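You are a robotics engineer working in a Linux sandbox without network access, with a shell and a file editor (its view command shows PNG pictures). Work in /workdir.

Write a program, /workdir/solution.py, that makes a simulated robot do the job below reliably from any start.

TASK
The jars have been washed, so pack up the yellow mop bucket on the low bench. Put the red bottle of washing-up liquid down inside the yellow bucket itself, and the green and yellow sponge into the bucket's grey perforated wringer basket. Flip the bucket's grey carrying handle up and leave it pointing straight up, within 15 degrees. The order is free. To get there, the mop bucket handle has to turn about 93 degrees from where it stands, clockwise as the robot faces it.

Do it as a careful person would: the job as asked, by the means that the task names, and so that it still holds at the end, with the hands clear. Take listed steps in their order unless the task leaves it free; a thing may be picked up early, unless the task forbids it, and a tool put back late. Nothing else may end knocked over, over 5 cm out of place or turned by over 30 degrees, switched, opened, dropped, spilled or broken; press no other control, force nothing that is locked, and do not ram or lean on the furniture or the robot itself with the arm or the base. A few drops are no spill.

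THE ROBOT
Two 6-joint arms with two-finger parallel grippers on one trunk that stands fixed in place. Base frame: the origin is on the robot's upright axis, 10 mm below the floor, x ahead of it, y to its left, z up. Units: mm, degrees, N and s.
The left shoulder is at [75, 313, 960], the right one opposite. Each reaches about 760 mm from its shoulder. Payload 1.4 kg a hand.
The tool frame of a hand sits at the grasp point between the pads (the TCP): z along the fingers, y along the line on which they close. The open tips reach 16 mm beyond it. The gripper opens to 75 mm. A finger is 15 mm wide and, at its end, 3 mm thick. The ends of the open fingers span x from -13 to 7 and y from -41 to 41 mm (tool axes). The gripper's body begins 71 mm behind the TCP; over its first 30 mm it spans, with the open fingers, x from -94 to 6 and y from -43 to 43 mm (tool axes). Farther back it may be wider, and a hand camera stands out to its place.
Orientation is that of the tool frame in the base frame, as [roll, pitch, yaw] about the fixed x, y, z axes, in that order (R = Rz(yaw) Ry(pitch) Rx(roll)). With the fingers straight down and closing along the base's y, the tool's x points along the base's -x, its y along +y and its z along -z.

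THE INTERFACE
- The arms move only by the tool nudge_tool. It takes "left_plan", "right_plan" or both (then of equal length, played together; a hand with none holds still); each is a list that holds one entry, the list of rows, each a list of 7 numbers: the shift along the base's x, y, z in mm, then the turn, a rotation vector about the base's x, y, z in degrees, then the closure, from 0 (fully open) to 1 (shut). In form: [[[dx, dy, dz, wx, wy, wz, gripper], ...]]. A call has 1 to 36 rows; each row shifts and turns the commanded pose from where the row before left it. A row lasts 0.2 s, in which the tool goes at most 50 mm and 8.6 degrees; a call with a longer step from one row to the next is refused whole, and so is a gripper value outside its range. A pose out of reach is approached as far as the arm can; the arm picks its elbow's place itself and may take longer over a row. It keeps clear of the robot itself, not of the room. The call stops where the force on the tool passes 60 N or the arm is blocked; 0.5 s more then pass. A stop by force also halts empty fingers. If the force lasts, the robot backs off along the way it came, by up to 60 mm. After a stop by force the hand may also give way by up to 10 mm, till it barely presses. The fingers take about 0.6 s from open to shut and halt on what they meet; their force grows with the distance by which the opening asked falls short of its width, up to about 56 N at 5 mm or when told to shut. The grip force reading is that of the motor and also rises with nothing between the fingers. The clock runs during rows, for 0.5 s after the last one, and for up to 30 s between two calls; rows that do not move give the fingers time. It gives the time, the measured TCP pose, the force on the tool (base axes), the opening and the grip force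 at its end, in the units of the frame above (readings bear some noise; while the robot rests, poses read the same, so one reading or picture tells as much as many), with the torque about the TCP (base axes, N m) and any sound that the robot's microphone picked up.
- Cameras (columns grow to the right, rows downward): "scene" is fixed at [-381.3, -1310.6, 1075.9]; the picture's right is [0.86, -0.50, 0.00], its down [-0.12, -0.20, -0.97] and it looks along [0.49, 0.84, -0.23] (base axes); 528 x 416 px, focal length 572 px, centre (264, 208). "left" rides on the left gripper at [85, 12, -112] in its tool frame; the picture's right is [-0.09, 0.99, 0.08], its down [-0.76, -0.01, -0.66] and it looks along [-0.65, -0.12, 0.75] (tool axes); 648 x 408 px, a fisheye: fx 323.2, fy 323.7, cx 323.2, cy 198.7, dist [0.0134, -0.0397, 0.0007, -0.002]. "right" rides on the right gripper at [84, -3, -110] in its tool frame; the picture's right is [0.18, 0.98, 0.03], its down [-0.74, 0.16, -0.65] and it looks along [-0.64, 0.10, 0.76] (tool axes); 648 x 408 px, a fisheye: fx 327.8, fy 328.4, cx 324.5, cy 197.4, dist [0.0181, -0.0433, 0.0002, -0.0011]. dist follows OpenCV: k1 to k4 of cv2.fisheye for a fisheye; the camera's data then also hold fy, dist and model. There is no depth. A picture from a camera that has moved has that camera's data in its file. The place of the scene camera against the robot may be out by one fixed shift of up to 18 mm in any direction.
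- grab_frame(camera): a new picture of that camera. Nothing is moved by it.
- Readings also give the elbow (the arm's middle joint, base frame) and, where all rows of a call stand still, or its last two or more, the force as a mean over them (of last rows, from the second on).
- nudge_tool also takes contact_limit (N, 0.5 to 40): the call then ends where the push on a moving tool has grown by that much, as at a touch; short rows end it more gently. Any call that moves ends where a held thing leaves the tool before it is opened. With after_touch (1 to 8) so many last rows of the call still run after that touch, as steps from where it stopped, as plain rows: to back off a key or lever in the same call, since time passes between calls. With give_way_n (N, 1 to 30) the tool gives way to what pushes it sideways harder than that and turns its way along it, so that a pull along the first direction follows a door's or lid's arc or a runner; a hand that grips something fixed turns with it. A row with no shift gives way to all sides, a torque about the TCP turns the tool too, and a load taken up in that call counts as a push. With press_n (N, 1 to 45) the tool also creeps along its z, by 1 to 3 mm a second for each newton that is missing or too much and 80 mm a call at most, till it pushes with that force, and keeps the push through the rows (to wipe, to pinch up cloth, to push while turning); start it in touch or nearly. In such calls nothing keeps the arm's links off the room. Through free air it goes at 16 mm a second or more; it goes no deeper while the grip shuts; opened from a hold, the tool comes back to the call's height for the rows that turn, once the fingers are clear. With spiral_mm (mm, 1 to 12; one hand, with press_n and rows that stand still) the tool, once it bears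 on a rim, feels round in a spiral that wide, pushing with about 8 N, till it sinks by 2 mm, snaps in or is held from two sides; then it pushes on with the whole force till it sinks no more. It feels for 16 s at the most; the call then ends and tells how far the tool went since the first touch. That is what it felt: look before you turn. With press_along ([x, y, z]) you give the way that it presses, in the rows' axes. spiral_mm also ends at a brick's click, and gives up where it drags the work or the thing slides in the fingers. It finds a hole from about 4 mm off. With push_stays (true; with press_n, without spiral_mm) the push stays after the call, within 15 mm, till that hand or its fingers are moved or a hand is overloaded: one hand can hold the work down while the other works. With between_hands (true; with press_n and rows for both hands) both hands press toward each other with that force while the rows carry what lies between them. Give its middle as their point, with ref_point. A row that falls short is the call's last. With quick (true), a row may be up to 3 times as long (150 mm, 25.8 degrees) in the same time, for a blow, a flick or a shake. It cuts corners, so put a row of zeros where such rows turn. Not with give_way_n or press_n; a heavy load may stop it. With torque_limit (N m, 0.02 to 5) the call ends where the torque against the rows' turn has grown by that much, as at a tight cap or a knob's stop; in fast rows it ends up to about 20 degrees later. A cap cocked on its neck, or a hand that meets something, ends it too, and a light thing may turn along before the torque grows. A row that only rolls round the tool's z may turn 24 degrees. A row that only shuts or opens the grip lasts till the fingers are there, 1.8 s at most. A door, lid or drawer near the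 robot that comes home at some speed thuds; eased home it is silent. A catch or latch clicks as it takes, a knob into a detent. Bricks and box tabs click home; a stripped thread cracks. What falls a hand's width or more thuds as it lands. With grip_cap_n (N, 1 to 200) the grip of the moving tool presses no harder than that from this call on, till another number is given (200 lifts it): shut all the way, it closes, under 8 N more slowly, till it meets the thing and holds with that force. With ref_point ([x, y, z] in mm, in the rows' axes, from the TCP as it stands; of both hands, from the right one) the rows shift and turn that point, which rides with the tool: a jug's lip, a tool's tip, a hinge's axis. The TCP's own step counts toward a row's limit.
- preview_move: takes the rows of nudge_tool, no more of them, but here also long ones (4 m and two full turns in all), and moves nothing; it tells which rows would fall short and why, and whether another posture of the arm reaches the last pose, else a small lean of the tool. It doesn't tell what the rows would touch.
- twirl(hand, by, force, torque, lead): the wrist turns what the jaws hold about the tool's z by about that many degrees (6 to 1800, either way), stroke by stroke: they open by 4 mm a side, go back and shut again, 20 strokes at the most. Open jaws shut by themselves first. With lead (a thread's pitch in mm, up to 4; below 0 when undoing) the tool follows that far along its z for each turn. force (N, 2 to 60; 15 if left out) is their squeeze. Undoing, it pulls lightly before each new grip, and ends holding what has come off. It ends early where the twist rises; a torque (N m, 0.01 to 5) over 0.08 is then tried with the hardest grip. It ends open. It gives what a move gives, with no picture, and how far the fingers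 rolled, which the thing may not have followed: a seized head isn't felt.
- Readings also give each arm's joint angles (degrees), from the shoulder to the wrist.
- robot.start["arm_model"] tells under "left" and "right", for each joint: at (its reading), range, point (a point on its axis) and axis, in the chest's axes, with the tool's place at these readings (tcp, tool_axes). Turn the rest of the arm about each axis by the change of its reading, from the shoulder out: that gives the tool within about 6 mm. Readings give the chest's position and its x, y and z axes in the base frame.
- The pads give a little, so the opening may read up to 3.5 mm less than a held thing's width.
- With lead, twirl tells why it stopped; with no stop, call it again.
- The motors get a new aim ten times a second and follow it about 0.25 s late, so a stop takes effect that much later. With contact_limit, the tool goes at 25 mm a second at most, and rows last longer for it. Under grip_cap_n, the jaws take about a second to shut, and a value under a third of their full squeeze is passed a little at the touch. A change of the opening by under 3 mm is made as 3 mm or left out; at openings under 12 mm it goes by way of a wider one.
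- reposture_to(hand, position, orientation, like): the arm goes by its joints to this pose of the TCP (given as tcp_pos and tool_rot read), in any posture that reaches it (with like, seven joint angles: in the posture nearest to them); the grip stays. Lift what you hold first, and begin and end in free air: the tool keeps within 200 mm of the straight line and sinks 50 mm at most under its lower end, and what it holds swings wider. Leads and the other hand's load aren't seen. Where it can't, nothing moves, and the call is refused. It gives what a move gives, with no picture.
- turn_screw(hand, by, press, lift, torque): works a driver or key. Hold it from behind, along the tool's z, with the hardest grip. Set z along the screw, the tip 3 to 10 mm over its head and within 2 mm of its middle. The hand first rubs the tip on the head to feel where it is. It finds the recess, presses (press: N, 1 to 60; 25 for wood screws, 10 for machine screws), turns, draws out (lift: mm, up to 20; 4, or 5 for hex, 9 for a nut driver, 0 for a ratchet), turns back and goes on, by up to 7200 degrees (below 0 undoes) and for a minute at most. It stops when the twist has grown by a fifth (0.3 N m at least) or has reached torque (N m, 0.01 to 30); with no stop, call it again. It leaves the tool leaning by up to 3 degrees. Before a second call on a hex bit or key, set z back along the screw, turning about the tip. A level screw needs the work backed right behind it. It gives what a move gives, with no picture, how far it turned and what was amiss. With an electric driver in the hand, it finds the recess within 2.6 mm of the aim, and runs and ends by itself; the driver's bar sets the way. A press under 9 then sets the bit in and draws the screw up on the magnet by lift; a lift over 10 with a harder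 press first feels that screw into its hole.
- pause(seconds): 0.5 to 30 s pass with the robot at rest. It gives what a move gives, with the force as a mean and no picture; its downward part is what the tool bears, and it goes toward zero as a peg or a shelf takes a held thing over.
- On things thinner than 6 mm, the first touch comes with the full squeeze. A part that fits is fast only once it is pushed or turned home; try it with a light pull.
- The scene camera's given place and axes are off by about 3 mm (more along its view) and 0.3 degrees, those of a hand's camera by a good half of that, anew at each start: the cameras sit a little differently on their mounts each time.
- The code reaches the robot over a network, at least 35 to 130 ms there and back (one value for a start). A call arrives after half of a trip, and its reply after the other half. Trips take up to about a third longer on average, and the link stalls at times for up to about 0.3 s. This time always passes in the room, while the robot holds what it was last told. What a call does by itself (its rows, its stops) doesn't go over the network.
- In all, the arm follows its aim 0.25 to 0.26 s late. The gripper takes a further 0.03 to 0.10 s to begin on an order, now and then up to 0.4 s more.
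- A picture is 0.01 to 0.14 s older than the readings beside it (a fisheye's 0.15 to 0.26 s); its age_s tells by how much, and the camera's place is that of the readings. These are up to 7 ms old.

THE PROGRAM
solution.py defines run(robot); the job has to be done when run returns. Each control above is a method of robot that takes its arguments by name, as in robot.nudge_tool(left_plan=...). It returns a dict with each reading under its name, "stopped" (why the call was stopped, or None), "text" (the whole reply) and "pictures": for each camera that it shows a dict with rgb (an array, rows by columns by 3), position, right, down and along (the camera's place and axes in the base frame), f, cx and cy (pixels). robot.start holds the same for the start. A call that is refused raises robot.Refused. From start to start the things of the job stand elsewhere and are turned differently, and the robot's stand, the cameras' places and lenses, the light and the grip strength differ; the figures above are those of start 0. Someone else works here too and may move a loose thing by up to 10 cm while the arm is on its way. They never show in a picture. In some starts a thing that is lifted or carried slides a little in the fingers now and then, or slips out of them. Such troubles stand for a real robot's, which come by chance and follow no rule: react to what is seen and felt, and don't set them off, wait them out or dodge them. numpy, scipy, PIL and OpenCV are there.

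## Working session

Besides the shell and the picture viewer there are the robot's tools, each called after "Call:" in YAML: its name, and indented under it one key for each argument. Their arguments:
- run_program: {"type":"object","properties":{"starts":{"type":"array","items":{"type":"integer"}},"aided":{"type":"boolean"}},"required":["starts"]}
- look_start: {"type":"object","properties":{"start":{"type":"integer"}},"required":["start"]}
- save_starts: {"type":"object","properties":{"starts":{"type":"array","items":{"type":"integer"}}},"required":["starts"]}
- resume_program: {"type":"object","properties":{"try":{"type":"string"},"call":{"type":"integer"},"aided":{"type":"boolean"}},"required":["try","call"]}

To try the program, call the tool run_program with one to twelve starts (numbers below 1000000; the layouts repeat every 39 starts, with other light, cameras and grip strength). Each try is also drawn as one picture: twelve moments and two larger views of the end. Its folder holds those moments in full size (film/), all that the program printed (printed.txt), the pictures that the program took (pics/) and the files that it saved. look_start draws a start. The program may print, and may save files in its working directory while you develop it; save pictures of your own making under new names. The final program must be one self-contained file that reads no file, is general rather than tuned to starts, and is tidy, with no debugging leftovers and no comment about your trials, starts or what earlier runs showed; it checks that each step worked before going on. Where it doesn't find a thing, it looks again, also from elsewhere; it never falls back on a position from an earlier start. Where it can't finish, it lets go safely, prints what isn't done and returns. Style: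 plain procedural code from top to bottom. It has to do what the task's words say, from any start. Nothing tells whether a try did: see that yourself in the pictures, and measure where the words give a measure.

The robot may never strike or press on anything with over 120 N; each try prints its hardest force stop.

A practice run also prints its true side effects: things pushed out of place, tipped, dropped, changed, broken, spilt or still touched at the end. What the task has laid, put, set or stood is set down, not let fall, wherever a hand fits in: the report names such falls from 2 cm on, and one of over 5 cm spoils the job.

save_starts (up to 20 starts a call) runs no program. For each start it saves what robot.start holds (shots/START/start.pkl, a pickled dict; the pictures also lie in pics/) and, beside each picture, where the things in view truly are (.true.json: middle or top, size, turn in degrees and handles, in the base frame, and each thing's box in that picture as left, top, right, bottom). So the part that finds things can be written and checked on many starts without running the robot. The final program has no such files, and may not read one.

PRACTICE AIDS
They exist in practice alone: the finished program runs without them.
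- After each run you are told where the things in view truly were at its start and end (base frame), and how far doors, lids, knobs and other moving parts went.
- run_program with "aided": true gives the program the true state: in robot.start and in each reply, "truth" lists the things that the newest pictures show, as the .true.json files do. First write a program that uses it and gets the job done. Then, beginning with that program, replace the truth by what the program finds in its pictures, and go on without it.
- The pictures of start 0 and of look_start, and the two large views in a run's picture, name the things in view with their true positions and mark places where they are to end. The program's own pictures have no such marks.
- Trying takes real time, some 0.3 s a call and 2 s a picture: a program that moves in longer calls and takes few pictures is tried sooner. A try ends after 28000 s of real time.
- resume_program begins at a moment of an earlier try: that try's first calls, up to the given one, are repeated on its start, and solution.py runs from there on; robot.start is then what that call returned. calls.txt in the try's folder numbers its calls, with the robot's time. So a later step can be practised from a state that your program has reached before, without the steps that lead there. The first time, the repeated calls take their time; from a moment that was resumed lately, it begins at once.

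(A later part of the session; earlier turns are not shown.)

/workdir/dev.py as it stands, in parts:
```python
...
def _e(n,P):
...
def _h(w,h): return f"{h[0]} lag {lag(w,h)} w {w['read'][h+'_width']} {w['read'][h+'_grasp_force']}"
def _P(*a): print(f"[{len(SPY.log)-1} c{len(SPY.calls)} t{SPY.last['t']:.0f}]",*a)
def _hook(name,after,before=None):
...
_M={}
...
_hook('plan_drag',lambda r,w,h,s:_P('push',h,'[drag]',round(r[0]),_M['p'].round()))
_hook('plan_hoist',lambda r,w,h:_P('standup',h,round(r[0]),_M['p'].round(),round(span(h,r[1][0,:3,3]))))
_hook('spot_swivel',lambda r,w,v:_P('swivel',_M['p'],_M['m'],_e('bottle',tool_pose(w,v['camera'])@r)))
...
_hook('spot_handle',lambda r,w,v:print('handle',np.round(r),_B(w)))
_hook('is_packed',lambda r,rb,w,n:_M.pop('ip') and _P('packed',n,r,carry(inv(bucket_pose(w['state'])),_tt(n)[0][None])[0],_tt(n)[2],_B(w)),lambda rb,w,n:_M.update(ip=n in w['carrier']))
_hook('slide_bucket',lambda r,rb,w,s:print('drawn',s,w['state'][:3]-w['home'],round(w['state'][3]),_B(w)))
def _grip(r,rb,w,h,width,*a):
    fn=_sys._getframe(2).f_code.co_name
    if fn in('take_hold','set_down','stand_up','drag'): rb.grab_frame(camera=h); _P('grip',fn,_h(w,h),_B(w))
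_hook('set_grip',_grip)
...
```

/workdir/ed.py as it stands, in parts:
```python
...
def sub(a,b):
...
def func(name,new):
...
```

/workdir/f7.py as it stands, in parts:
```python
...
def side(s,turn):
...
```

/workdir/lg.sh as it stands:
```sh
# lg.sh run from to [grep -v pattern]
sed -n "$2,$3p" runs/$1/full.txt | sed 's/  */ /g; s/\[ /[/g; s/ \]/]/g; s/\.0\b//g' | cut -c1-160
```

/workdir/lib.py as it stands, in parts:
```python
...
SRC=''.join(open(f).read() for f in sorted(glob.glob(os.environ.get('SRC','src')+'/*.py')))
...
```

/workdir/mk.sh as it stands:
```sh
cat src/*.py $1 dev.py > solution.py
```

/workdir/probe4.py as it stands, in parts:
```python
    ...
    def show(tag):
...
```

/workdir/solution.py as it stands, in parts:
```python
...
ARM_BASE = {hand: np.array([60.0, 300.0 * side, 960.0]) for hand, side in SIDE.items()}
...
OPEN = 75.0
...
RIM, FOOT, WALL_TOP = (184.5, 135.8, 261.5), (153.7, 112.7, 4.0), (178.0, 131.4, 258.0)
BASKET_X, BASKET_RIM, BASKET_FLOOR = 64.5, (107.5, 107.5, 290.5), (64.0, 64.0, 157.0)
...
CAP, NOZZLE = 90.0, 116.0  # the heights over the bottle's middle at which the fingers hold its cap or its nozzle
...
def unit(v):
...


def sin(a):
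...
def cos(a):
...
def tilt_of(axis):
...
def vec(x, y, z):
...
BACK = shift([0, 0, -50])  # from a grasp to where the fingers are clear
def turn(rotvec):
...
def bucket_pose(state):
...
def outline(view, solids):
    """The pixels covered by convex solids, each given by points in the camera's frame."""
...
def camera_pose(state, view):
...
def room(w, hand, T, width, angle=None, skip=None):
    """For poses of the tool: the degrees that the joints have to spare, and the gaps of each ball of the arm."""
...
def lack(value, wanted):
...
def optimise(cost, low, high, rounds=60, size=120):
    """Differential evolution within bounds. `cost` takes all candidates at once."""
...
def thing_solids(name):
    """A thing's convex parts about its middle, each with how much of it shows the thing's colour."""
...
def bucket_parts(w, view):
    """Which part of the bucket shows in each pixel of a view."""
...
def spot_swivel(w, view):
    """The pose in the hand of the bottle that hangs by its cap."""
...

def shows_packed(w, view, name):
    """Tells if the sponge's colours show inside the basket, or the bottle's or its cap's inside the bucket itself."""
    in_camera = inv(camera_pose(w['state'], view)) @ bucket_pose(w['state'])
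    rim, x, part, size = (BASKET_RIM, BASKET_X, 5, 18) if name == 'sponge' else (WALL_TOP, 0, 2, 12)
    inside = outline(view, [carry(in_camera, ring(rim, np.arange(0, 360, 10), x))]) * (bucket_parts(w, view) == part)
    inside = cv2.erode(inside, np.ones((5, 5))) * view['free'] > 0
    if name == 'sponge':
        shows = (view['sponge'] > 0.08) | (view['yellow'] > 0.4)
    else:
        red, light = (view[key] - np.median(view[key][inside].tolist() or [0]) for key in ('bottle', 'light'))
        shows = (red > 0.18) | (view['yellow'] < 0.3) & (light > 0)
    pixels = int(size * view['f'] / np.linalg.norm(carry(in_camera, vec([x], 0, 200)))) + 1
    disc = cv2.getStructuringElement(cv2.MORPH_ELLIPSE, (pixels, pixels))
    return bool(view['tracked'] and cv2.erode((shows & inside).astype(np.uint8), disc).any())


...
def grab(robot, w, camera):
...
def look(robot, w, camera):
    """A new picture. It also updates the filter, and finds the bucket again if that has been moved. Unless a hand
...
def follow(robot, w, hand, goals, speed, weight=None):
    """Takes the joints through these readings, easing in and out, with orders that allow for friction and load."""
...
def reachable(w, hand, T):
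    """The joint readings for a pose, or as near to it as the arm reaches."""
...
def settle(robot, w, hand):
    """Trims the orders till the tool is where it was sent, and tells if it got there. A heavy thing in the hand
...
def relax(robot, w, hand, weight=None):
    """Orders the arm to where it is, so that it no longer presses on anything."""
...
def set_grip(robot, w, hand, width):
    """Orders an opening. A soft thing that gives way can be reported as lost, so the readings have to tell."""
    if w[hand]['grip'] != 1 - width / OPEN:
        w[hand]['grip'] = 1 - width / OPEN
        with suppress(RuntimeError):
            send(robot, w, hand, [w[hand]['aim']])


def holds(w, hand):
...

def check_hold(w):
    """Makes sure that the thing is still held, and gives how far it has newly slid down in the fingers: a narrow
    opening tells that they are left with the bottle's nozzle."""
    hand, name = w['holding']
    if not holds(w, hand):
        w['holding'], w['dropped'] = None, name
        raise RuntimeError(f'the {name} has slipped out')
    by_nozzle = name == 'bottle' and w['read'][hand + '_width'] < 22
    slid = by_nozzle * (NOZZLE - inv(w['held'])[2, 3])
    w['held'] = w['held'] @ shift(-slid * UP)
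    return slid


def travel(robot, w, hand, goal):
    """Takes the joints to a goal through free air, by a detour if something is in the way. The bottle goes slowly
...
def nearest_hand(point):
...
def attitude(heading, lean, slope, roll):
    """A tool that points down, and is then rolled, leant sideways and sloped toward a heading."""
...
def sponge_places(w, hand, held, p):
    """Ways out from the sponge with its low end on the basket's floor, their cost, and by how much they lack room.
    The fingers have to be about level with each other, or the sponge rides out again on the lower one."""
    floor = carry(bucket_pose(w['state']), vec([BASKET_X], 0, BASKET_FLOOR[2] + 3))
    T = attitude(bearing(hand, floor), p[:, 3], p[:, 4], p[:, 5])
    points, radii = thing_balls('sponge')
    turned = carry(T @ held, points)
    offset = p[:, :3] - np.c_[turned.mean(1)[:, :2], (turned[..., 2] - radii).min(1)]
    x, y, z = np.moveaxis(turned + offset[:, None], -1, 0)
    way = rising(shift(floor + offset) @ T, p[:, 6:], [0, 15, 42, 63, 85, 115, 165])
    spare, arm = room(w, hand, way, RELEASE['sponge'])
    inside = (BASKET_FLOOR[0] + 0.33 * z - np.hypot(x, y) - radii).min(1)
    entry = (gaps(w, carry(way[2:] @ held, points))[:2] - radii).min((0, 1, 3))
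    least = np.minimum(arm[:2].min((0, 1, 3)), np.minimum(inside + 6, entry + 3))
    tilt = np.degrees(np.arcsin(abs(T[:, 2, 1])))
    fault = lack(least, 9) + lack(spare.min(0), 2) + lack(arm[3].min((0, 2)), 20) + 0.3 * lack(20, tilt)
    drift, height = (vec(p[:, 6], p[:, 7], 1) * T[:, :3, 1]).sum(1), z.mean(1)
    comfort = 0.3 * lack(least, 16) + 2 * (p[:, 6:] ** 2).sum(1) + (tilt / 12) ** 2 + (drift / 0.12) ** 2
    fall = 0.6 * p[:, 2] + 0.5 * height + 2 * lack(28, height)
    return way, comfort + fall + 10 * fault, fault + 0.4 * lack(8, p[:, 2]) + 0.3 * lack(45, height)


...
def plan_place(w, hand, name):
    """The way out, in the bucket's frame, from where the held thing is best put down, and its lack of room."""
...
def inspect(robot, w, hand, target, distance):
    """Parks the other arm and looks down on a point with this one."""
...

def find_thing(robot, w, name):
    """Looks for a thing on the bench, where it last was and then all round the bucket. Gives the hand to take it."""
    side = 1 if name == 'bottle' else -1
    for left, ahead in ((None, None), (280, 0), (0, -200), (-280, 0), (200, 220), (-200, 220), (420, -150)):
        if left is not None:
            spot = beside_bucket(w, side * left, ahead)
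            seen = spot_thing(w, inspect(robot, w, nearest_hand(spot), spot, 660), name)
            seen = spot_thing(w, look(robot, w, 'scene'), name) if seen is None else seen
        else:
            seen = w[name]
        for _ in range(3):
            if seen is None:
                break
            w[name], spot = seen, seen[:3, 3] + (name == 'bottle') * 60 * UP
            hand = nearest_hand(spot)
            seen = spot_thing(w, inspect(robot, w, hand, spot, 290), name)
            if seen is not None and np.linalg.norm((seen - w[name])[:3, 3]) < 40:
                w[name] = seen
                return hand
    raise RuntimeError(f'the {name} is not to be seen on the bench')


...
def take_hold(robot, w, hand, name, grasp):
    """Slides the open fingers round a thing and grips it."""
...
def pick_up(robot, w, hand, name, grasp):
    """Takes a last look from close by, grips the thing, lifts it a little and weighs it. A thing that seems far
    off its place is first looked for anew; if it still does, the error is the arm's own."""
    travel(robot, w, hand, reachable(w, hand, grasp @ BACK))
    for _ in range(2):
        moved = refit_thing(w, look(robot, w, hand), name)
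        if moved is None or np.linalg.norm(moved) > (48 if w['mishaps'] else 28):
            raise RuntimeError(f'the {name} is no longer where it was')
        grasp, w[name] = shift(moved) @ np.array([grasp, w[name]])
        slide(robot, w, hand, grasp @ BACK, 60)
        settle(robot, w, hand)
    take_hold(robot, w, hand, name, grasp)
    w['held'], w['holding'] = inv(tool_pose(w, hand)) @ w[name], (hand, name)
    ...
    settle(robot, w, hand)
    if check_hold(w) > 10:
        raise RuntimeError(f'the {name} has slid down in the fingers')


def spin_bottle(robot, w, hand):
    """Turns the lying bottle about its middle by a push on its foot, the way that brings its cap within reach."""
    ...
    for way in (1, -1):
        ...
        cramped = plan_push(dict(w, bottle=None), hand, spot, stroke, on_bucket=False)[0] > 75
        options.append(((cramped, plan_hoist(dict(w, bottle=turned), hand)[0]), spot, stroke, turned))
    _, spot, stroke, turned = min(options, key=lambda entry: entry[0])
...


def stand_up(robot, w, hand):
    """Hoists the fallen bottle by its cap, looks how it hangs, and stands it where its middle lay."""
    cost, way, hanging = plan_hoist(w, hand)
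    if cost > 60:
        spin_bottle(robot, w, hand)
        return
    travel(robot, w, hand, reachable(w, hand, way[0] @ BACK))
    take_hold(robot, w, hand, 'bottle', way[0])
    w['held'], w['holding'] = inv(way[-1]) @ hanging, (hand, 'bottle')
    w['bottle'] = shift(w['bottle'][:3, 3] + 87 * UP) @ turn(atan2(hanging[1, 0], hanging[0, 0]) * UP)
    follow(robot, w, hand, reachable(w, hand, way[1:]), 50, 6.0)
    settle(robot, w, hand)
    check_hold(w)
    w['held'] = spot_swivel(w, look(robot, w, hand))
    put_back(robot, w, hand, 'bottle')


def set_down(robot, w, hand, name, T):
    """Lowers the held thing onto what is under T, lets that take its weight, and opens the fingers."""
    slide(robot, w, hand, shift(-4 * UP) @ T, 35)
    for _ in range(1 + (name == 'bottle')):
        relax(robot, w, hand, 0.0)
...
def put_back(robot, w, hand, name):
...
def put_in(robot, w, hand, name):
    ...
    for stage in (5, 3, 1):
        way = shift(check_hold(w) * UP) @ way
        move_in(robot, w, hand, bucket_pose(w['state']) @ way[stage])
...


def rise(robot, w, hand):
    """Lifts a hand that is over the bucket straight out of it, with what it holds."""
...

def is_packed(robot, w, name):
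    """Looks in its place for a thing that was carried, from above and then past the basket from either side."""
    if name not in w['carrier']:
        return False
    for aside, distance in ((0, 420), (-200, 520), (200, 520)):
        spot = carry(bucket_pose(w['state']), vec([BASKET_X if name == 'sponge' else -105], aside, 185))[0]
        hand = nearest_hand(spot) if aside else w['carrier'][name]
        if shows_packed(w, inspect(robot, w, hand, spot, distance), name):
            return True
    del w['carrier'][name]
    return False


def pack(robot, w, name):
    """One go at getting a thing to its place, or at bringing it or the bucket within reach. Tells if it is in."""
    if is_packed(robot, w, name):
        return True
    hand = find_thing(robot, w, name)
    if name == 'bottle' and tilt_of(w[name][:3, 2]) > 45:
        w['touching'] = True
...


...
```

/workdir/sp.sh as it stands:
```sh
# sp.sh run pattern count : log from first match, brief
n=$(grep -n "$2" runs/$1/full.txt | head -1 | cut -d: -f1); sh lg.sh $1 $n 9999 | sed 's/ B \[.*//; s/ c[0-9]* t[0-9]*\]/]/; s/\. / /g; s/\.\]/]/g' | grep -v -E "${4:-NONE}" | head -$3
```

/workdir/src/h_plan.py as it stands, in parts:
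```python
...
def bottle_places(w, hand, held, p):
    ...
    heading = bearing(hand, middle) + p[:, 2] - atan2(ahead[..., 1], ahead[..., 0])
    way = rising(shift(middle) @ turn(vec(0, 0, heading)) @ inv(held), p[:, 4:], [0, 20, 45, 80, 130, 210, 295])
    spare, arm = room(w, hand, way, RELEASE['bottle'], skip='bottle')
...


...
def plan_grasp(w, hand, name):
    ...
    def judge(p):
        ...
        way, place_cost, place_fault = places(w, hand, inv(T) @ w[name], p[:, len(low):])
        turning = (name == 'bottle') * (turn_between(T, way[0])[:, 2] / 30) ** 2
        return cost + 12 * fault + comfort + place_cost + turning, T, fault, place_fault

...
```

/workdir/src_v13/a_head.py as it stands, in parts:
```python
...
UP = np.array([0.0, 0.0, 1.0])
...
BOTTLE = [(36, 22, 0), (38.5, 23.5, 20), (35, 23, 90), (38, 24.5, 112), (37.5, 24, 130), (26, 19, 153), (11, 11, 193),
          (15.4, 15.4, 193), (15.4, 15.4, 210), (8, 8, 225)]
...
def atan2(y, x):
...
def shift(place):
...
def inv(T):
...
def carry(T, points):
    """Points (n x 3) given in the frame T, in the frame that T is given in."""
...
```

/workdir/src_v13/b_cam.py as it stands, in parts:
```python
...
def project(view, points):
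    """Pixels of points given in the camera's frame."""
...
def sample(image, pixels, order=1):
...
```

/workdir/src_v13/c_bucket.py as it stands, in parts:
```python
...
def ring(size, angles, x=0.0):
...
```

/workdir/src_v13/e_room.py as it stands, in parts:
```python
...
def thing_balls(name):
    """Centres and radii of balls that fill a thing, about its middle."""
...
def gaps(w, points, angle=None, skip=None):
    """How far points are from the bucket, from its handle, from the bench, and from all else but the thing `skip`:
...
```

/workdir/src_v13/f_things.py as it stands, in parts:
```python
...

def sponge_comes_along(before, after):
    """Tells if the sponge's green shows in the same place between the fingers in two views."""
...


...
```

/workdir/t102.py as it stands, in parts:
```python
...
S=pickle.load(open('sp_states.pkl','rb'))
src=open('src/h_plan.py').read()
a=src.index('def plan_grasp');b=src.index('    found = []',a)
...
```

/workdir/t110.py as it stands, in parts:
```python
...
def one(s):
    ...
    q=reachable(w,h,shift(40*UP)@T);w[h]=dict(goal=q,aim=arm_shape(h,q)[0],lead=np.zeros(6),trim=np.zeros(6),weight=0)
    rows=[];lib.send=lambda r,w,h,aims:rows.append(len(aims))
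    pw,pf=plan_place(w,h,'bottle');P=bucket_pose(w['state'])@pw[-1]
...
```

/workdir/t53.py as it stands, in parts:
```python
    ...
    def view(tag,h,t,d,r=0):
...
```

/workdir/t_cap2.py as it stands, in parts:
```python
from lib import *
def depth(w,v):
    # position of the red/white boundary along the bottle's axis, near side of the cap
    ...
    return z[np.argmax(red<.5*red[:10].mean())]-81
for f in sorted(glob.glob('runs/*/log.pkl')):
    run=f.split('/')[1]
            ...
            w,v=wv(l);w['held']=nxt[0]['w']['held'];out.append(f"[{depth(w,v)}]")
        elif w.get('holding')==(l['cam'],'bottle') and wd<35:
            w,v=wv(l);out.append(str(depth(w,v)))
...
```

```bash
cd /workdir && export OMP_NUM_THREADS=1 OPENBLAS_NUM_THREADS=1 && cat ed.py; sed -n '/^def draw_bucket/,/^def /p' src/c_bucket.py; python3 - <<'E'
s=open('src/h_plan.py').read()
s=s.replace("[:, 2] / 30) ** 2\n        return cost + 12","[:, 2] / 36) ** 2\n        return cost + 12").replace("130, 210, 295]","130, 210, 308]")
open('src/h_plan.py','w').write(s)
s=open('src/f_things.py').read()
s=s.replace('''def sponge_comes_along(''','''def spot_slide(w, view):
    """How far the held bottle has slid down, by where its red neck meets its cap; 0 if that does not show."""
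    in_camera, drops = inv(view['mount']) @ w['held'], np.arange(-15, 45)
    facing = atan2(*inv(in_camera)[1::-1, 3]) + np.arange(-24, 25, 8)
    lines = ring(BOTTLE[7], facing) - drops[:, None, None] * UP
    red = sample(view['bottle'], project(view, carry(in_camera, lines))).mean(1)
    steps = np.correlate(red, np.repeat([-1, 0, 1], [7, 1, 7]) / 7)
    return drops[7 + steps.argmax()] if steps.max() > 0.15 else 0


def sponge_comes_along(''')
open('src/f_things.py','w').write(s)
s=open('t_cap2.py').read()
a=s.index('def depth');b=s.index('for f in sorted')
s=s[:a]+'''exec(SRC[SRC.index('def spot_slide'):SRC.index('def sponge_comes')].replace('return drops[7 + steps.argmax()] if steps.max() > 0.15 else 0','return f"{drops[7 + steps.argmax()]}/{steps.max()*100:.0f}"'))
depth=spot_slide
'''+s[b:].replace("if out:","out=[o for o in out if o!='X']\n    if out:").replace("and wd<35","and wd<35 and 'set_down' not in l['tag']")
open('t_cap4.py','w').write(s)
E
python3 t_cap4.py | tr '\n' ';'; python3 t110.py o_new3.txt; sed 's/dep-\?0 //; s/f0.0\/0.0 //g; s/ d0 / /g; s/rows/r/g; s/turn/t/g' o_new3.txt | tr '\n' ';'
```

```text
import glob
def sub(a,b):
    hits=[f for f in glob.glob('src/*.py') if a in open(f).read()]
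    assert len(hits)==1 and open(hits[0]).read().count(a)==1,(hits,a)
    s=open(hits[0]).read(); open(hits[0],'w').write(s.replace(a,b))
def func(name,new):
    f,=[f for f in glob.glob('src/*.py') if f'\ndef {name}(' in open(f).read()]
    s=open(f).read(); i=s.index(f'\ndef {name}(')+1; j=s.find('\n\n\n',i); j=len(s.rstrip('\n')) if j<0 else j
    open(f,'w').write(s[:i]+new.strip('\n')+s[j:] if new else s[:i]+s[j+3:])
def draw_bucket(view, in_camera, angle):
    """Which part shows in each pixel: 1 rim, 2 wall, 3 basket rim, 4 handle, 5 the rest of the basket."""
    around = np.linspace(0, 360, 49)
    wall = np.linspace(np.add(FOOT, [4, 4, -2]), WALL_TOP, 7)
    basket = np.linspace(BASKET_FLOOR, np.add(BASKET_RIM, -3), 4)
    parts = [(2, [ring(size, around) for size in [(0, 0, 0), *wall]]),
             (5, [ring(size, around, BASKET_X) for size in [(0, 0, BASKET_FLOOR[2]), *basket]])]
    for direction in (-90, 0, 90):
        clip = vec([[108], [130], [130], [108]], [-25, 25], [[290], [290], [262], [262]])
        parts.append((5, carry(shift([BASKET_X, 0, 0]) @ turn(direction * UP), clip)))
    for label, (frame, line, width, height) in enumerate(bucket_tubes(angle), 1):
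        side = np.cross(unit(np.gradient(line, axis=0)), UP)
        parts.append((label, [carry(frame, line + width * cos(a) * side + 1.1 * height * sin(a) * UP)[::2]
                              for a in range(0, 361, 60)]))
    quads, labels = [], []
    for label, grid in parts:
        grid = np.array(grid)
        quads.extend(np.stack([grid[:-1, :-1], grid[:-1, 1:], grid[1:, 1:], grid[1:, :-1]], 2).reshape(-1, 4, 3))
        labels.extend([label] * (len(quads) - len(labels)))
    quads = carry(in_camera, np.array(quads))
    corners = np.round(project(view, quads) * 16).astype(np.int32)
    image = np.zeros(view['free'].shape, np.uint8)
    for i in np.argsort(-np.linalg.norm(quads.mean(1), axis=1)):
        cv2.fillConvexPoly(image, corners[i], labels[i], 8, 4)
    return image


def bucket_contours(eye, angle):
018 10 -8/0 -8/0 -8/0;018 18 30/2 30/3 27/5;021 7 28/4 26/1 -8/0 32/4;022 16 37/3 36/2 35/4 -8/0;022 18 23/2 24/3 23/4 23/5;023 32 37/3 37/2 37/2 37/2;023 35 27/9 26/9 28/13 28/10;023 37 28/3 28/3 26/4 26/6;025 24 -8/0 -8/0 -8/0 -8/0;026 19 17/7 34/6 33/11 33/9;030 35 [34/13] 36/9 37/10 37/8 37/7;034 32 [32/6] -8/0 -8/0 37/1 -8/0;035 35 [6/4] 37/15 [34/16] 35/12 35/16 36/10 37/12;036 81 [31/5] 31/8 31/7 31/12 37/5;039 50 [-8/0] -8/0 -8/0 -8/0 -8/0;048 2052 [28/11] 28/5 28/8 27/12 28/13;048 2060 [28/10] 29/8 31/9 29/10 29/9;050 3908 [28/8] 32/1 31/2 31/2 31/5;056 2049 [25/18] [35/16] 35/1 34/1 -8/0 34/2;058 7813 [29/6] 29/4 28/7 26/7 26/8;060 7836 [18/9] 29/8 29/6 29/5 30/8 27/7 31/4;060 7839 [28/0] -8/0;062 117 [20/5] 21/2 -8/0 37/6 21/4;062 156 [37/5] 37/6 36/7 37/7 27/2;062 7826 [31/6] 37/4 37/2 31/6 32/6;062 7833 [-8/0] -8/0 -8/0 -8/0 -8/0;062 7838 [22/6] 37/4 23/3 23/3 22/4;062 7839 [37/5] 37/4 37/2 37/5 22/0;062 7840 [21/20] 21/10 22/9 21/19 22/15;062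 7841 [26/4] 36/4 27/4 26/4 27/6;062 7844 [20/9] 20/8 20/7 20/12 18/11;062 7845 [29/5] 29/4 29/5 29/3 29/2;069 7860 [37/5] 37/4 37/7 37/4 37/5;069 7865 [32/6] 24/3 23/4 23/4 26/6;069 7871 [23/7] 24/8 26/8 24/9 23/12;069 7872 [37/4] -8/0 24/0 -8/0 -8/0;070 7821 [26/9] 20/7 29/4 27/8 27/7;070 7845 [29/6] 28/5 28/5 28/3 28/3;070 7860 [37/6] 37/5 37/6 37/6 37/5;070 7865 [30/5] 37/8 37/9 21/7 22/6;070 7868 [21/7] 30/2 29/3 29/3 29/6;070 7869 [37/4] 27/2 29/3 29/7 30/6;070 7872 [29/3] -8/0 -8/0 -8/0 -8/0;070 7874 [22/20] 24/10 24/11 24/16 25/12;070 7876 [24/13] 26/11 25/11 26/11 26/13;075 7903 [21/8] 22/7 22/9 22/7 23/12;0 r82 t13 d115 f0.0/0.8 hd-33 sl38;1 r67 t29 d90 dep5 hd-22 sl35;2 r58 t6 dep5 hd-10 sl30;3 r50 t-10 f0.0/0.6 dep6 hd26 sl32;4 r90 t-61 d30 dep6 hd37 sl35;5 r103 t26 d115 dep6 hd-43 sl30;6 r58 t9 dep12 hd-35 sl36;7 r52 t2 dep11 hd-91 sl9;8 r57 t15 dep12 hd-21 sl28;9 r57 t-0 dep10 hd1 sl29;10 r76 t7 d50 dep5 hd-14 sl32;11 r91 t49 f0.0/0.8 dep5 hd-81 sl36;12 r80 t-64 d30 dep5 hd49 sl34;13 r54 t33 dep11 hd-44 sl36;14 r84 t49 d50 dep5 hd-50 sl36;15 r51 t-1 dep10 hd-81 sl10;16 r49 t24 dep6 hd-13 sl29;17 r82 t31 d70 dep6 hd-46 sl31;18 r51 t12 dep12 hd-28 sl8;19 r52 t-29 dep11 hd-59 sl10;20 r62 t62 dep10 hd-51 sl37;21 r48 t24 dep11 hd30 sl9;22 r57 t-25 dep11 hd-74 sl9;23 r59 t-6 dep12 hd11 sl28;24 r59 t-16 dep11 hd30 sl28;25 r98 t68 d30 f0.0/0.4 dep6 hd-79 sl33;26 r53 t-6 dep12 hd0 sl36;27 r73 t34 dep12 hd-59 sl11;28 r56 t-25 dep12 hd-55 sl36;29 r50 t-29 d70 dep2 hd-30 sl29;30 r51 t-11 d70 dep2 hd-48 sl29;31 r59 t29 dep12 hd-37 sl36;32 r59 t7 dep12 hd-25 sl36;33 r55 t-27 dep9 hd-60 sl36;34 r78 t-28 dep8 hd14 sl27;35 r77 t-8 dep4 hd7 sl31;36 r58 t56 f0.0/1.0 dep2 hd-32 sl33;37 r61 t-9 dep11 hd-63 sl36;38 r61 t6 dep11 hd0 sl28;
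```

```bash
cd /workdir && export OMP_NUM_THREADS=1 OPENBLAS_NUM_THREADS=1 && python3 - <<'E'
from ed import *
sub("    lines = ring(BOTTLE[7], facing) - drops[:, None, None] * UP","    lines = ring(BOTTLE[7], facing) - (112 + drops[:, None, None]) * UP")
s=open('t110.py').read()
s=s.replace("rows.append(len(aims))","rows.append(f\"{len(aims)} g{min(25,(gaps(w,carry(aims@H@shift(-20*UP),thing_balls('bottle')[0]))[0]-thing_balls('bottle')[1]).min()):.0f}\")")
open('t110.py','w').write(s)
E
python3 t_cap4.py | tr '\n' ';'; echo; python3 t110.py o_new3.txt; sed -i 's/130, 210, 308\]/130, 210, 295]/' src/h_plan.py;  python3 t110.py o_new2.txt; paste o_new2.txt o_new3.txt | sed 's/dep-\?0 //; s/f0.0\/0.0 //g; s/ d0 / /g; s/\t[0-9]*/ |/g; s/rows/r/g; s/ turn[-0-9]*//g; s/ hd[-0-9]*//g; s/ sl[-0-9]*//g' | tr '\n' ';'
```

```text
018 10 5/37 5/36 5/32;018 18 8/73 9/74 9/65;021 7 -1/41 -1/39 -1/49 29/0;022 16 1/47 1/47 1/38 9/-0;022 18 6/72 6/72 6/59 -3/1;023 32 2/45 5/42 4/43 -2/1;023 35 -1/35 -1/34 -1/37 -3/4;023 37 0/61 0/61 0/56 7/4;025 24 5/67 4/68 5/62 5/51;026 19 0/42 -1/43 0/36 37/13;030 35 [0/35] -1/33 0/32 -1/36 -4/6;034 32 [-1/51] -1/63 -1/65 -1/59 -1/56;035 35 [-8/3] 17/3 [1/30] 2/31 2/30 2/30 6/2;036 81 [-1/50] 3/52 3/54 4/47 37/1;039 50 [-1/63] -1/47 -1/46 -1/39 30/0;048 2052 [4/45] 10/46 10/41 14/33 37/3;048 2060 [0/43] -1/42 0/42 0/46 -4/10;050 3908 [2/46] 4/61 3/62 4/55 4/52;056 2049 [7/2] [2/53] 2/74 3/73 3/66 4/64;058 7813 [-1/36] 8/43 11/40 11/28 -8/3;060 7836 [0/58] 1/53 1/52 1/54 1/55 1/50 20/0;060 7839 [-3/44] 3/45;062 117 [-3/43] -3/41 -2/43 -3/40 -3/30;062 156 [-4/39] -4/37 -4/38 8/9 34/0;062 7826 [3/45] 4/75 4/75 5/60 7/58;062 7833 [0/46] 0/58 0/60 0/53 0/1;062 7838 [0/45] 3/42 3/43 8/43 7/7;062 7839 [-3/40] -1/41 -1/40 16/14 -1/7;062 7840 [1/53] 3/41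 2/43 3/41 29/1;062 7841 [-1/48] -2/48 -1/46 -2/51 4/9;062 7844 [-2/50] 7/48 6/49 7/47 35/5;062 7845 [0/51] -1/50 0/49 -1/48 2/8;069 7860 [1/45] 1/46 1/42 1/37 -5/13;069 7865 [4/45] 4/68 4/69 4/66 5/59;069 7871 [-2/46] -2/46 -1/41 -1/36 -6/11;069 7872 [1/51] 4/52 4/54 4/52 10/3;070 7821 [2/47] 3/47 3/47 3/43 -8/7;070 7845 [0/50] -1/48 0/48 0/46 -5/9;070 7860 [0/45] 0/45 0/44 0/38 -3/11;070 7865 [3/45] 14/71 14/72 14/60 14/50;070 7868 [0/41] 0/55 0/54 0/55 -8/7;070 7869 [1/52] 1/59 1/58 1/53 14/1;070 7872 [1/51] 7/53 7/55 7/53 15/2;070 7874 [0/45] 13/38 14/37 14/33 8/4;070 7876 [-1/47] -1/50 -1/49 -1/48 11/3;075 7903 [0/54] 1/39 0/43 1/42 33/1;
0 r104 g15 d115 f0.0/0.6 dep3 | r82 g19 d115 f0.0/0.8;1 r102 g8 d90 dep5 | r67 g21 d90 dep5;2 r60 g14 dep9 | r58 g25 dep5;3 r78 g9 dep8 | r50 g7 f0.0/0.6 dep6;4 r94 g-10 d30 dep7 | r90 g15 d30 dep6;5 r153 g6 d70 dep6 | r103 g13 d115 dep6;6 r57 g22 dep12 | r58 g20 dep12;7 r56 g25 dep11 | r52 g25 dep11;8 r56 g13 dep12 | r57 g20 dep12;9 r57 g16 dep10 | r57 g22 dep10;10 r115 g-9 f0.0/1.5 dep4 | r76 g6 d50 dep5;11 r70 g-0 dep5 | r91 g5 f0.0/0.8 dep5;12 r95 g-8 d30 dep5 | r80 g6 d30 dep5;13 r57 g14 dep10 | r54 g21 dep11;14 r92 g13 d50 dep5 | r84 g8 d50 dep5;15 r50 g24 dep10 | r51 g25 dep10;16 r92 g-7 dep6 | r49 g8 dep6;17 r93 g-8 d50 dep6 | r82 g8 d70 dep6;18 r49 g22 dep12 | r51 g23 dep12;19 r50 g21 dep11 | r52 g21 dep11;20 r54 g16 dep9 | r62 g25 dep10;21 r51 g25 dep11 | r48 g23 dep11;22 r49 g23 dep11 | r57 g21 dep11;23 r60 g14 dep12 | r59 g20 dep12;24 r59 g13 dep11 | r59 g19 dep11;25 r58 g-6 f0.0/0.1 dep6 | r98 g6 d30 f0.0/0.4 dep6;26 r51 g17 dep12 | r53 g24 dep12;27 r64 g22 dep12 | r73 g21 dep12;28 r59 g14 dep10 | r56 g20 dep12;29 r93 g-8 d70 dep2 | r50 g18 d70 dep2;30 r71 g3 d70 dep2 | r51 g11 d70 dep2;31 r56 g14 dep12 | r59 g19 dep12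;32 r55 g18 dep11 | r59 g25 dep12;33 r51 g13 dep10 | r55 g20 dep9;34 r77 g15 dep8 | r78 g18 dep8;35 r83 g17 dep4 | r77 g17 dep4;36 r80 g17 f0.0/0.1 dep5 | r58 g18 f0.0/1.0 dep2;37 r57 g14 dep12 | r61 g21 dep11;38 r57 g17 dep12 | r61 g22 dep11;
```

```bash
cd /workdir && export OMP_NUM_THREADS=1 OPENBLAS_NUM_THREADS=1 && python3 - <<'E'
from ed import *
sub("130, 210, 295]","130, 210, 308]")
sub("steps.max() > 0.15","steps.max() > 0.22")
func('check_hold','''
def check_hold(robot, w):
    """Makes sure that the thing is still held, and gives how far it has newly slid down in the fingers. A narrow
    opening tells that they are left with the bottle's nozzle."""
    hand, name = w['holding']
    if not holds(w, hand):
        w['holding'], w['dropped'] = None, name
        raise RuntimeError(f'the {name} has slipped out')
    if name != 'bottle':
        return 0
    by_nozzle = w['read'][hand + '_width'] < 22
    slid = NOZZLE - inv(w['held'])[2, 3] if by_nozzle else spot_slide(w, grab(robot, w, hand))
    w['held'] = w['held'] @ shift(-slid * UP)
    return slid
''')
sub("""    if check_hold(w) > 10:
        raise RuntimeError(f'the {name} has slid down in the fingers')
""","""    if check_hold(robot, w) > (20 if w['mishaps'] else 7):
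        raise RuntimeError(f'the {name} has slid down in the fingers')
    rise(robot, w, hand)
""")
sub("shift(check_hold(w) * UP)","shift(check_hold(robot, w) * UP)")
sub("""        with suppress(RuntimeError):
            check_hold(w)""","""        with suppress(RuntimeError):
            check_hold(robot, w)""")
func('stand_up','''
def stand_up(robot, w, hand):
    """Hoists the fallen bottle by its cap, looks how it hangs, and stands it on the bench or in the basket."""
    on_bench = w['bottle'][2, 3] < w['state'][2] + BASKET_FLOOR[2]
    middle = w['bottle'][:3, 3] + 87 * UP if on_bench else in_basket(w, 112)
    cost, way, hanging = plan_hoist(w, hand, middle)
    if cost > 60:
        if not on_bench:
            raise RuntimeError('the bottle cannot be reached in the basket')
        spin_bottle(robot, w, hand)
        return
    travel(robot, w, hand, reachable(w, hand, way[0] @ BACK))
    take_hold(robot, w, hand, 'bottle', way[0])
    w['held'], w['holding'] = inv(way[-1]) @ hanging, (hand, 'bottle')
    w['bottle'] = shift(middle) @ turn(atan2(hanging[1, 0], hanging[0, 0]) * UP)
    follow(robot, w, hand, reachable(w, hand, way[1:]), 50, 6.0)
    settle(robot, w, hand)
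    w['held'] = spot_swivel(w, look(robot, w, hand))
    check_hold(robot, w)
    put_back(robot, w, hand, 'bottle')
''')
sub("plan_hoist(dict(w, bottle=turned), hand)[0]), spot, stroke, turned))","hoist), spot, stroke, turned))")
sub("""        options.append(((cramped, hoist)""","""        hoist = plan_hoist(dict(w, bottle=turned), hand, middle + 87 * UP)[0]
        options.append(((cramped, hoist)""")
func('plan_hoist','''
def plan_hoist(w, hand, middle):
    """The cost and the poses of a way on which the fallen bottle is hoisted by its cap, swivelling between the
    fingers till it hangs over the spot where its middle is to stand; also the pose in which it then hangs."""
    axis, progress, end = w['bottle'][:3, 2], np.linspace(0, 1, 7)[:, None], middle + 131 * UP
    start = w['bottle'][:3, 3] + (CAP - 2) * axis - 2 * UP
    caps = (shift(end + (start - end) * vec(cos(90 * progress), cos(90 * progress), 1 - sin(90 * progress)))
            @ turn(atan2(axis[1], axis[0]) * UP) @ turn(vec(0, tilt_of(axis) * (1 - 0.78 * progress), 0)))

    def judge(p):
        way = caps @ attitude(p[:, 0] + progress * p[:, 1], 0, (1 - progress) * p[:, 2] + progress * p[:, 3], 0)
        spare, arm = room(w, hand, np.r_[way, way[:1] @ BACK], OPEN, skip='bottle')
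        fault = lack(spare.min(0), 2) + lack(arm[2].min((0, 2)), 2) + lack(arm[[0, 1, 3]].min((0, 1, 3)), 12)
        return 10 * fault + ((p[:, 1:] / [30, 60, 15]) ** 2).sum(1), way

    p, cost = optimise(lambda p: judge(p)[0], [-60, -60, -95, -20], [240, 60, 95, 40])
    return cost, judge(p[None])[1][:, 0], caps[-1, 0] @ turn(p[1] * UP) @ inv(caps[0, 0]) @ w['bottle']
''')
sub("""    floor = carry(bucket_pose(w['state']), vec([BASKET_X], 0, BASKET_FLOOR[2] + 3))
""","""    floor = in_basket(w, 3)
""")
func('shows_packed','''
def shows_in(w, view, name, place):
    """Tells if a thing's colours show inside the basket or inside the bucket itself. Against the bucket's yellow,
    the bottle's cap will do."""
    in_camera = inv(camera_pose(w['state'], view)) @ bucket_pose(w['state'])
    rim, x, part, size = (BASKET_RIM, BASKET_X, 5, 18) if place == 'basket' else (WALL_TOP, 0, 2, 12)
    inside = outline(view, [carry(in_camera, ring(rim, np.arange(0, 360, 10), x))]) * (bucket_parts(w, view) == part)
    inside = cv2.erode(inside, np.ones((5, 5))) * view['free'] > 0
    if name == 'sponge':
        shows = (view['sponge'] > 0.08) | (view['yellow'] > 0.4)
    else:
        red, light = (view[key] - np.median(view[key][inside].tolist() or [0]) for key in ('bottle', 'light'))
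        shows = red > 0.25 if place == 'basket' else (red > 0.18) | (view['yellow'] < 0.3) & (light > 0)
    pixels = int(size * view['f'] / np.linalg.norm(carry(in_camera, vec([x], 0, 200)))) + 1
    disc = cv2.getStructuringElement(cv2.MORPH_ELLIPSE, (pixels, pixels))
    return bool(view['tracked'] and cv2.erode((shows & inside).astype(np.uint8), disc).any())


def in_basket(w, height):
    """The point at a height over the middle of the basket's floor."""
    return carry(bucket_pose(w['state']), vec([BASKET_X], 0, BASKET_FLOOR[2] + height))[0]


def spot_bottle_in_basket(w, views):
    """The pose, with its foot in the basket, in which the bottle best explains the red there; and how well."""
    floor, around, solids, evidence = in_basket(w, 0), np.arange(0, 360, 15), thing_solids('bottle'), []
    for view in views:
        to_camera = inv(camera_pose(w['state'], view))
        low, rim, wide = (carry(to_camera @ bucket_pose(w['state']), ring(size, around, BASKET_X))
                          for size in (BASKET_FLOOR, BASKET_RIM, np.add(BASKET_RIM, 50)))
        red = (view['bottle'] > 0.3) * outline(view, [np.r_[low, wide]]) * view['free'] > 0
        hidden = outline(view, [np.r_[low, rim]]) > outline(view, [rim])
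        evidence.append((view, to_camera, red, ~red & ~hidden & (view['free'] > 0)))

    def poses(p):
        return shift(floor + p[:, :3]) @ turn(p[:, 3:] * [1, 1, 0]) @ turn(p[:, 3:] * UP) @ shift(112 * UP)

    def misses(T):
        count = 0
        for view, to_camera, red, not_red in evidence:
            foot, label, body, neck, cap = (carry(to_camera @ T, points) for _, points in solids)
            coloured, label, cap = (outline(view, parts) > 0 for parts in ([foot, body, neck], [label], [cap]))
            count += np.count_nonzero(red & (~coloured & ~label | cap) | not_red & coloured & ~label & ~cap)
        return count

    p, cost = optimise(lambda p: np.array([misses(T) for T in poses(p)]),
                       [-80, -80, 0, -70, -70, -110], [80, 80, 70, 70, 70, 110], 70, 60)
    return poses(p[None])[0], 1 - cost / (1 + sum(red.sum() for _, _, red, _ in evidence))
''')
sub('''def find_thing(robot, w, name):
    """Looks for a thing on the bench, where it last was and then all round the bucket. Gives the hand to take it."""
''','''def find_bottle_in_basket(robot, w, hand):
    """Tells if the bottle has fallen into the basket, and finds from three views how it rests there."""
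    spot = in_basket(w, 110)
    views = [inspect(robot, w, hand, spot, 340)]
    if not shows_in(w, views[0], 'bottle', 'basket'):
        return False
    w['bottle'], aside = shift(spot), 120 * unit(np.cross(UP, spot - ARM_BASE[hand]))
    views += [inspect(robot, w, hand, spot + side * aside, 320) for side in (1, -1)]
    w['bottle'], match = spot_bottle_in_basket(w, views)
    if match < 0.6:
        raise RuntimeError('the bottle lies in the basket with no cap to take it by')
    return True


def find_thing(robot, w, name):
    """Looks for a thing on the bench, where it last was and then all round the bucket; for a bottle that has slipped
    out, in the basket first. Gives the hand to take it."""
    hand = nearest_hand(w['state'][:3])
    if name == w['dropped'] == 'bottle' and find_bottle_in_basket(robot, w, hand):
        return hand
''')
func('is_packed','''
def is_packed(robot, w, name):
    """Looks in its place for a thing that was carried, from above and then past the basket from either side."""
    if name not in w['carrier']:
        return False
    place, x = ('basket', BASKET_X) if name == 'sponge' else ('bucket', -105)
    for aside, distance in ((0, 420), (-200, 520), (200, 520)):
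        spot = carry(bucket_pose(w['state']), vec([x], aside, 185))[0]
        view = inspect(robot, w, nearest_hand(spot) if aside else w['carrier'][name], spot, distance)
        if name == w['dropped'] == 'bottle' and shows_in(w, view, name, 'basket'):
            break
        if shows_in(w, view, name, place):
            return True
    del w['carrier'][name]
    return False
''')
sub("tilt_of(w[name][:3, 2]) > 45:","tilt_of(w[name][:3, 2]) > 12:")
s=open('dev.py').read()
s=s.replace("_hook('plan_hoist',lambda r,w,h:","_hook('spot_bottle_in_basket',lambda r,w,v:_P('inbasket',round(r[1],2),_M['p'].round(),_e('bottle',r[0])))\n_hook('check_hold',lambda r,rb,w:w['holding'][1]=='bottle' and _P('slid',r,_h(w,w['holding'][0])))\n_hook('plan_hoist',lambda r,w,h,m:")
open('dev.py','w').write(s)
E
cat > dev_basket.py <<'E'

_put_in=put_in
def put_in(robot,w,hand,name):
    if name=='bottle' and not _M.get('dropped'):
        _M['dropped']=1;a=(w["state"][0]*977)%360
        way,_=plan_place(w,hand,name);T=bucket_pose(w['state'])@way[-1]
        T=shift(in_basket(w,112+160)+62*vec(cos(a),sin(a),0)-(T@w['held'])[:3,3])@T
        travel(robot,w,hand,reachable(w,hand,T));settle(robot,w,hand);w['touching']=True
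        set_grip(robot,w,hand,OPEN);relax(robot,w,hand,0.0);robot.pause(seconds=2)
        raise RuntimeError('test drop')
    _put_in(robot,w,hand,name)
_attempt=attempt
def attempt(robot,w,step,*a):
    if step is raise_handle or (a and isinstance(a[0],str) and a[0]!='bottle'): return True
    return _attempt(robot,w,step,*a)
E
sh mk.sh dev_basket.py; python3 -m pyflakes solution.py 2>&1 | head -5; python3 -c "import solution"
```

```text
python3.13: No module named pyflakes
```

Call:
run_program:
  starts: [25,3,16,12]
  aided: true

```text
start 25: the program ran to its end; ended at 557 s after 241 calls; force stops 0; side effects: none; picture: runs/091_start25/film.png
truly, at the start (base frame, mm): washing-up liquid middle [399.0, 415.0, 497.0], turned 13.0 degrees; mop bucket top [622.0, 156.0, 388.0], turned -165.0 degrees; sponge middle [508.0, -142.0, 401.0]; mop bucket top [472.0, 115.0, 541.0], turned -165.0 degrees; mop bucket handle middle [510.0, 222.0, 626.0], turned to 93.0 degrees (shut 93.0, open -93.0)
truly, at the end (base frame, mm): washing-up liquid middle [655.0, 120.0, 501.0], turned 51.0 degrees; sponge middle [508.0, -142.0, 401.0]; mop bucket top [478.0, 126.0, 541.0], turned -171.0 degrees; mop bucket handle middle [528.0, 228.0, 626.0], turned to 93.0 degrees (shut 93.0, open -93.0); jar lid middle [616.0, -448.0, 801.0], turned -89.0 degrees
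truly, parts that move: mop bucket handle turns from 93 (shut) to -93 (open) degrees: 93 at the start, 93 to 93 on the way, 93 at the end
! 67 heard: thud
Mishap: test drop
Mishap: stopped in row 10 (left hand): the held thing left the tool; the commanded pose is
! 189 right hand out of reach, approached as far as the arm can: row 24 (row 24: joint 2 a
Mishap: a pose is out of reach
Done: the bucket is packed and its handle is up.

start 3: the program ran to its end; ended at 237 s after 115 calls; force stops 0; side effects: none; picture: runs/091_start3/film.png
truly, at the start (base frame, mm): washing-up liquid middle [523.0, 327.0, 494.0], turned -39.0 degrees; mop bucket top [608.0, 108.0, 385.0], turned -165.0 degrees; sponge middle [491.0, -197.0, 398.0]; mop bucket top [458.0, 68.0, 538.0], turned -165.0 degrees; mop bucket handle middle [497.0, 175.0, 623.0], turned to 93.0 degrees (shut 93.0, open -93.0)
truly, at the end (base frame, mm): washing-up liquid middle [627.0, 139.0, 498.0], turned -44.0 degrees; mop bucket top [608.0, 107.0, 385.0], turned -165.0 degrees; sponge middle [491.0, -197.0, 398.0]; mop bucket top [458.0, 67.0, 538.0], turned -165.0 degrees; mop bucket handle middle [497.0, 173.0, 623.0], turned to 93.0 degrees (shut 93.0, open -93.0); jar lid middle [469.0, -541.0, 798.0], turned -83.0 degrees
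truly, parts that move: mop bucket handle turns from 93 (shut) to -93 (open) degrees: 93 at the start, 93 to 93 on the way, 93 at the end
! 41 heard: thud
Mishap: test drop
Done: the bucket is packed and its handle is up.

start 16: the program ran to its end; ended at 203 s after 87 calls; force stops 0; side effects: washing up liquid was dropped, not set down; washing-up liquid was let fall 15 cm into its place; picture: runs/091_start16/film.png
truly, at the start (base frame, mm): washing-up liquid middle [494.0, 365.0, 486.0], turned -77.0 degrees; mop bucket top [586.0, 99.0, 377.0], turned -169.0 degrees; sponge middle [441.0, -146.0, 390.0]; mop bucket top [434.0, 70.0, 530.0], turned -169.0 degrees; mop bucket handle middle [480.0, 173.0, 614.0], turned to 93.0 degrees (shut 93.0, open -93.0)
truly, at the end (base frame, mm): washing-up liquid middle [421.0, 40.0, 620.0], turned -17.0 degrees; mop bucket top [585.0, 101.0, 377.0], turned -169.0 degrees; sponge middle [441.0, -146.0, 390.0]; mop bucket handle middle [479.0, 175.0, 614.0], turned to 93.0 degrees (shut 93.0, open -93.0); jar lid middle [503.0, -590.0, 790.0], turned -86.0 degrees
truly, parts that move: mop bucket handle turns from 93 (shut) to -93 (open) degrees: 93 at the start, 93 to 93 on the way, 93 at the end
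! 41 heard: thud
Mishap: test drop
Mishap: the bottle cannot be reached in the basket
Mishap: the bottle cannot be reached in the basket
Mishap: the bottle cannot be reached in the basket
Mishap: the bottle cannot be reached in the basket
Mishap: the bottle cannot be reached in the basket
Not done: putting the bottle in, setting the bottle down without letting it fall.

start 12: the program ran to its end; ended at 637 s after 307 calls; force stops 0; side effects: washing up liquid was dropped, not set down; washing-up liquid was let fall 11 cm into its place; picture: runs/091_start12/film.png
truly, at the start (base frame, mm): washing-up liquid middle [342.0, 364.0, 495.0], turned 151.0 degrees; sponge middle [396.0, -144.0, 399.0]; mop bucket top [479.0, 94.0, 540.0], turned 179.0 degrees; mop bucket handle middle [545.0, 186.0, 624.0], turned to 93.0 degrees (shut 93.0, open -93.0)
truly, at the end (base frame, mm): washing-up liquid middle [425.0, 107.0, 630.0], turned 92.0 degrees; sponge middle [396.0, -144.0, 399.0]; mop bucket handle middle [548.0, 179.0, 624.0], turned to 93.0 degrees (shut 93.0, open -93.0); jar lid middle [510.0, -564.0, 800.0], turned -40.0 degrees
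truly, parts that move: mop bucket handle turns from 93 (shut) to -93 (open) degrees: 93 at the start, 93 to 93 on the way, 93 at the end
! 68 heard: thud
Mishap: test drop
! 106 heard: thud
Mishap: the bottle cannot be reached in the basket
Mishap: the bottle cannot be reached in the basket
Mishap: the bottle cannot be reached in the basket
Mishap: the bottle cannot be reached in the basket
Mishap: the bottle cannot be reached in the basket
Not done: putting the bottle in, setting the bottle down without letting it fall.
```

```bash
cd /workdir && cat src_v13/*.py > solution.py; for s in 3 25 16 12; do echo "== $s"; sh sp.sh 091_start$s "test drop" $([ $s = 16 ] && echo 4 || echo 22) "fl relax\|mv leave_in\|mv put_in|mv pick_up|fl relax|leave_in|mv put_in|mv set_down" | cut -c1-130; done
```

```text
== 3
Mishap: test drop
[17] packed bottle False [53.9 14.1 270.6] 0
[20] inbasket 0.82 [17 -10 1 -1 -1 -48] [1.3 1.7 -1] dyaw -5 tilt 1/0
[20] plan bottle left [0 1.5] q [-36 51 93 16 63 -52] held [43 -1 73]
[21] refit bottle [-2.2 -0.3 11.3] 0.99 was [1.3 1.7 -1] dyaw -5 tilt 1/0
[22] refit bottle [-5.8 -3.7 2.4] 0.99 was [-0.9 1.4 10.4] dyaw -5 tilt 1/0
[22] mv take_hold l lag [0.3 -2.2 0] w 74.6 0
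[23] grip take_hold l lag [-0.1 -1.8 -0.1] w 29.9 55.9
[24] slid 10 l lag [1.1 -0.7 2.3] w 29.9 55.5
[24] mv rise l lag [3.6 -2.8 4.5] w 29.9 55.9 [-6.3 -0.9 4.1] dyaw -6 tilt 2/1
[24] place 0.5 [-115.2 -21 35.4 0 -0.3 0.2] l lag [3.6 -2.8 4.5] w 29.9 55.9 W 8.3 [-6.3 -0.9 4.1] dyaw -6 tilt 2/1
[27] slid -1 l lag [0.1 -0.9 -2.2] w 29.9 55.8
[30] slid 0 l lag [2.2 -0.6 0.7] w 29.9 55.9
[33] slid 0 l lag [-1.4 0.1 -1.8] w 29.9 56
[36] grip set_down l lag [-0.5 0.4 -0.4] w 43.9 0
[39] packed bottle True [-116.3 -25.6 117.7] 0
Done: the bucket is packed and its handle is up.
== 25
Mishap: test drop
[26] packed bottle False [43.6 64.6 269.1] 21
[29] inbasket 0.87 [15 -18 5 18 12 38] [1.5 4 -2.9] dyaw 5 tilt 22/21
[29] standup left 0 [21 -0 23 0] 499
[29] mv take_hold l lag [-1.7 1.2 -2] w 74.9 0.1
[30] grip take_hold l lag [-0.5 2 -2.6] w 36.4 58.7
[30] fl stand_up l lag [1.1 -1.3 4.9] w 35.9 56.4
[31] swivel [2.4 6.2 -1] 0.97 [0.8 0.6 -7.6] dyaw 9 tilt 10/7
[32] slid 0 l lag [0.7 -0.8 2.2] w 35.9 56.5
[33] grip set_down l lag [-0.4 0.9 -1.5] w 43.9 0
[33] mv put_back l lag [-0.3 1.3 0.6] w 74.9 0.1
[38] inbasket 0.88 [6 5 0 -0 -2 37] [2.7 4.4 -0] dyaw 2 tilt 2/0
[38] plan bottle left [0 0] q [-29 35 123 -9 91 0] held [34 1 77]
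[39] refit bottle [-2.2 -0.5 6.1] 0.99 was [2.7 4.4 -0] dyaw 2 tilt 2/0
[40] refit bottle [-2 0.2 2.5] 0.99 was [0.5 3.9 6.1] dyaw 2 tilt 2/0
[40] mv take_hold l lag [-1.2 0.4 -1.4] w 74.9 0
[41] grip take_hold l lag [0.9 -1.6 -0.3] w 29.9 58.8
Mishap: stopped in row 10 (left hand): the held thing left the tool; the commanded pose is now the measured one
[45] inbasket 0.89 [10 3 0 0 -2 38] [2.6 6.5 0.1] dyaw 4 tilt 2/0
[45] plan bottle left [0 0] q [-31 36 121 -7 85 -11] held [33 1 76]
[46] refit bottle [-1.9 -2.6 4.3] 0.99 was [2.6 6.5 0.1] dyaw 4 tilt 2/0
[47] refit bottle [-1.4 -0.3 1] 0.99 was [0.7 3.9 4.4] dyaw 4 tilt 2/0
== 16
Mishap: test drop
[17] packed bottle False [86.8 28.1 248.3] 49
[20] inbasket 0.82 [18 56 12 48 -16 -19] [5.6 4.7 -9.1] dyaw -2 tilt 51/49
[20] standup left 139 [16 4 49 0] 470
== 12
Mishap: test drop
[26] packed bottle False [27.3 33.2 272.5] 30
[29] inbasket 0.85 [10 16 14 28 17 -75] [4.4 -2.2 -6.6] dyaw 1 tilt 33/30
[29] standup left 1 [26 -0 42 1] 534
[29] mv take_hold l lag [-0.7 -2.4 -0.6] w 75 0
[30] grip take_hold l lag [-1.2 1.2 -3] w 28.2 54.9
[30] fl stand_up l lag [24 -22.7 1.5] w 28.2 55
[30] settle l lag [9.1 -5.8 15.2] w 28.3 54.7 15
SEARCH 32 True [-42.1 -10.4 0.1 -19]
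[32] swivel [4.4 39.8 4.8] 0.91 [-8.1 1.8 -4.7] dyaw -3 tilt 43/35
[33] slid -7 l lag [9.1 -5.8 15.2] w 28.3 54.7
[34] grip set_down l lag [0.7 1.1 0.1] w 44.3 0.8
[34] mv put_back l lag [36.7 -17.8 47.4] w 75 0.1
! 106 heard: thud
[39] inbasket 0.86 [51 2 13 2 -49 89] [-0.8 -0.9 -4.6] dyaw 2 tilt 49/49
[39] standup left 119 [169 0 -66 -0] 321
Mishap: the bottle cannot be reached in the basket
[43] inbasket 0.87 [51 2 13 1 -49 88] [-0.5 -0.1 -4.4] dyaw 1 tilt 49/49
[43] standup left 117 [169 -0 -65 -0] 321
Mishap: the bottle cannot be reached in the basket
[47] inbasket 0.85 [51 2 13 1 -49 89] [-0.6 0.4 -3.7] dyaw 2 tilt 49/49
[47] standup left 117 [170 -0 -63 0] 320
```

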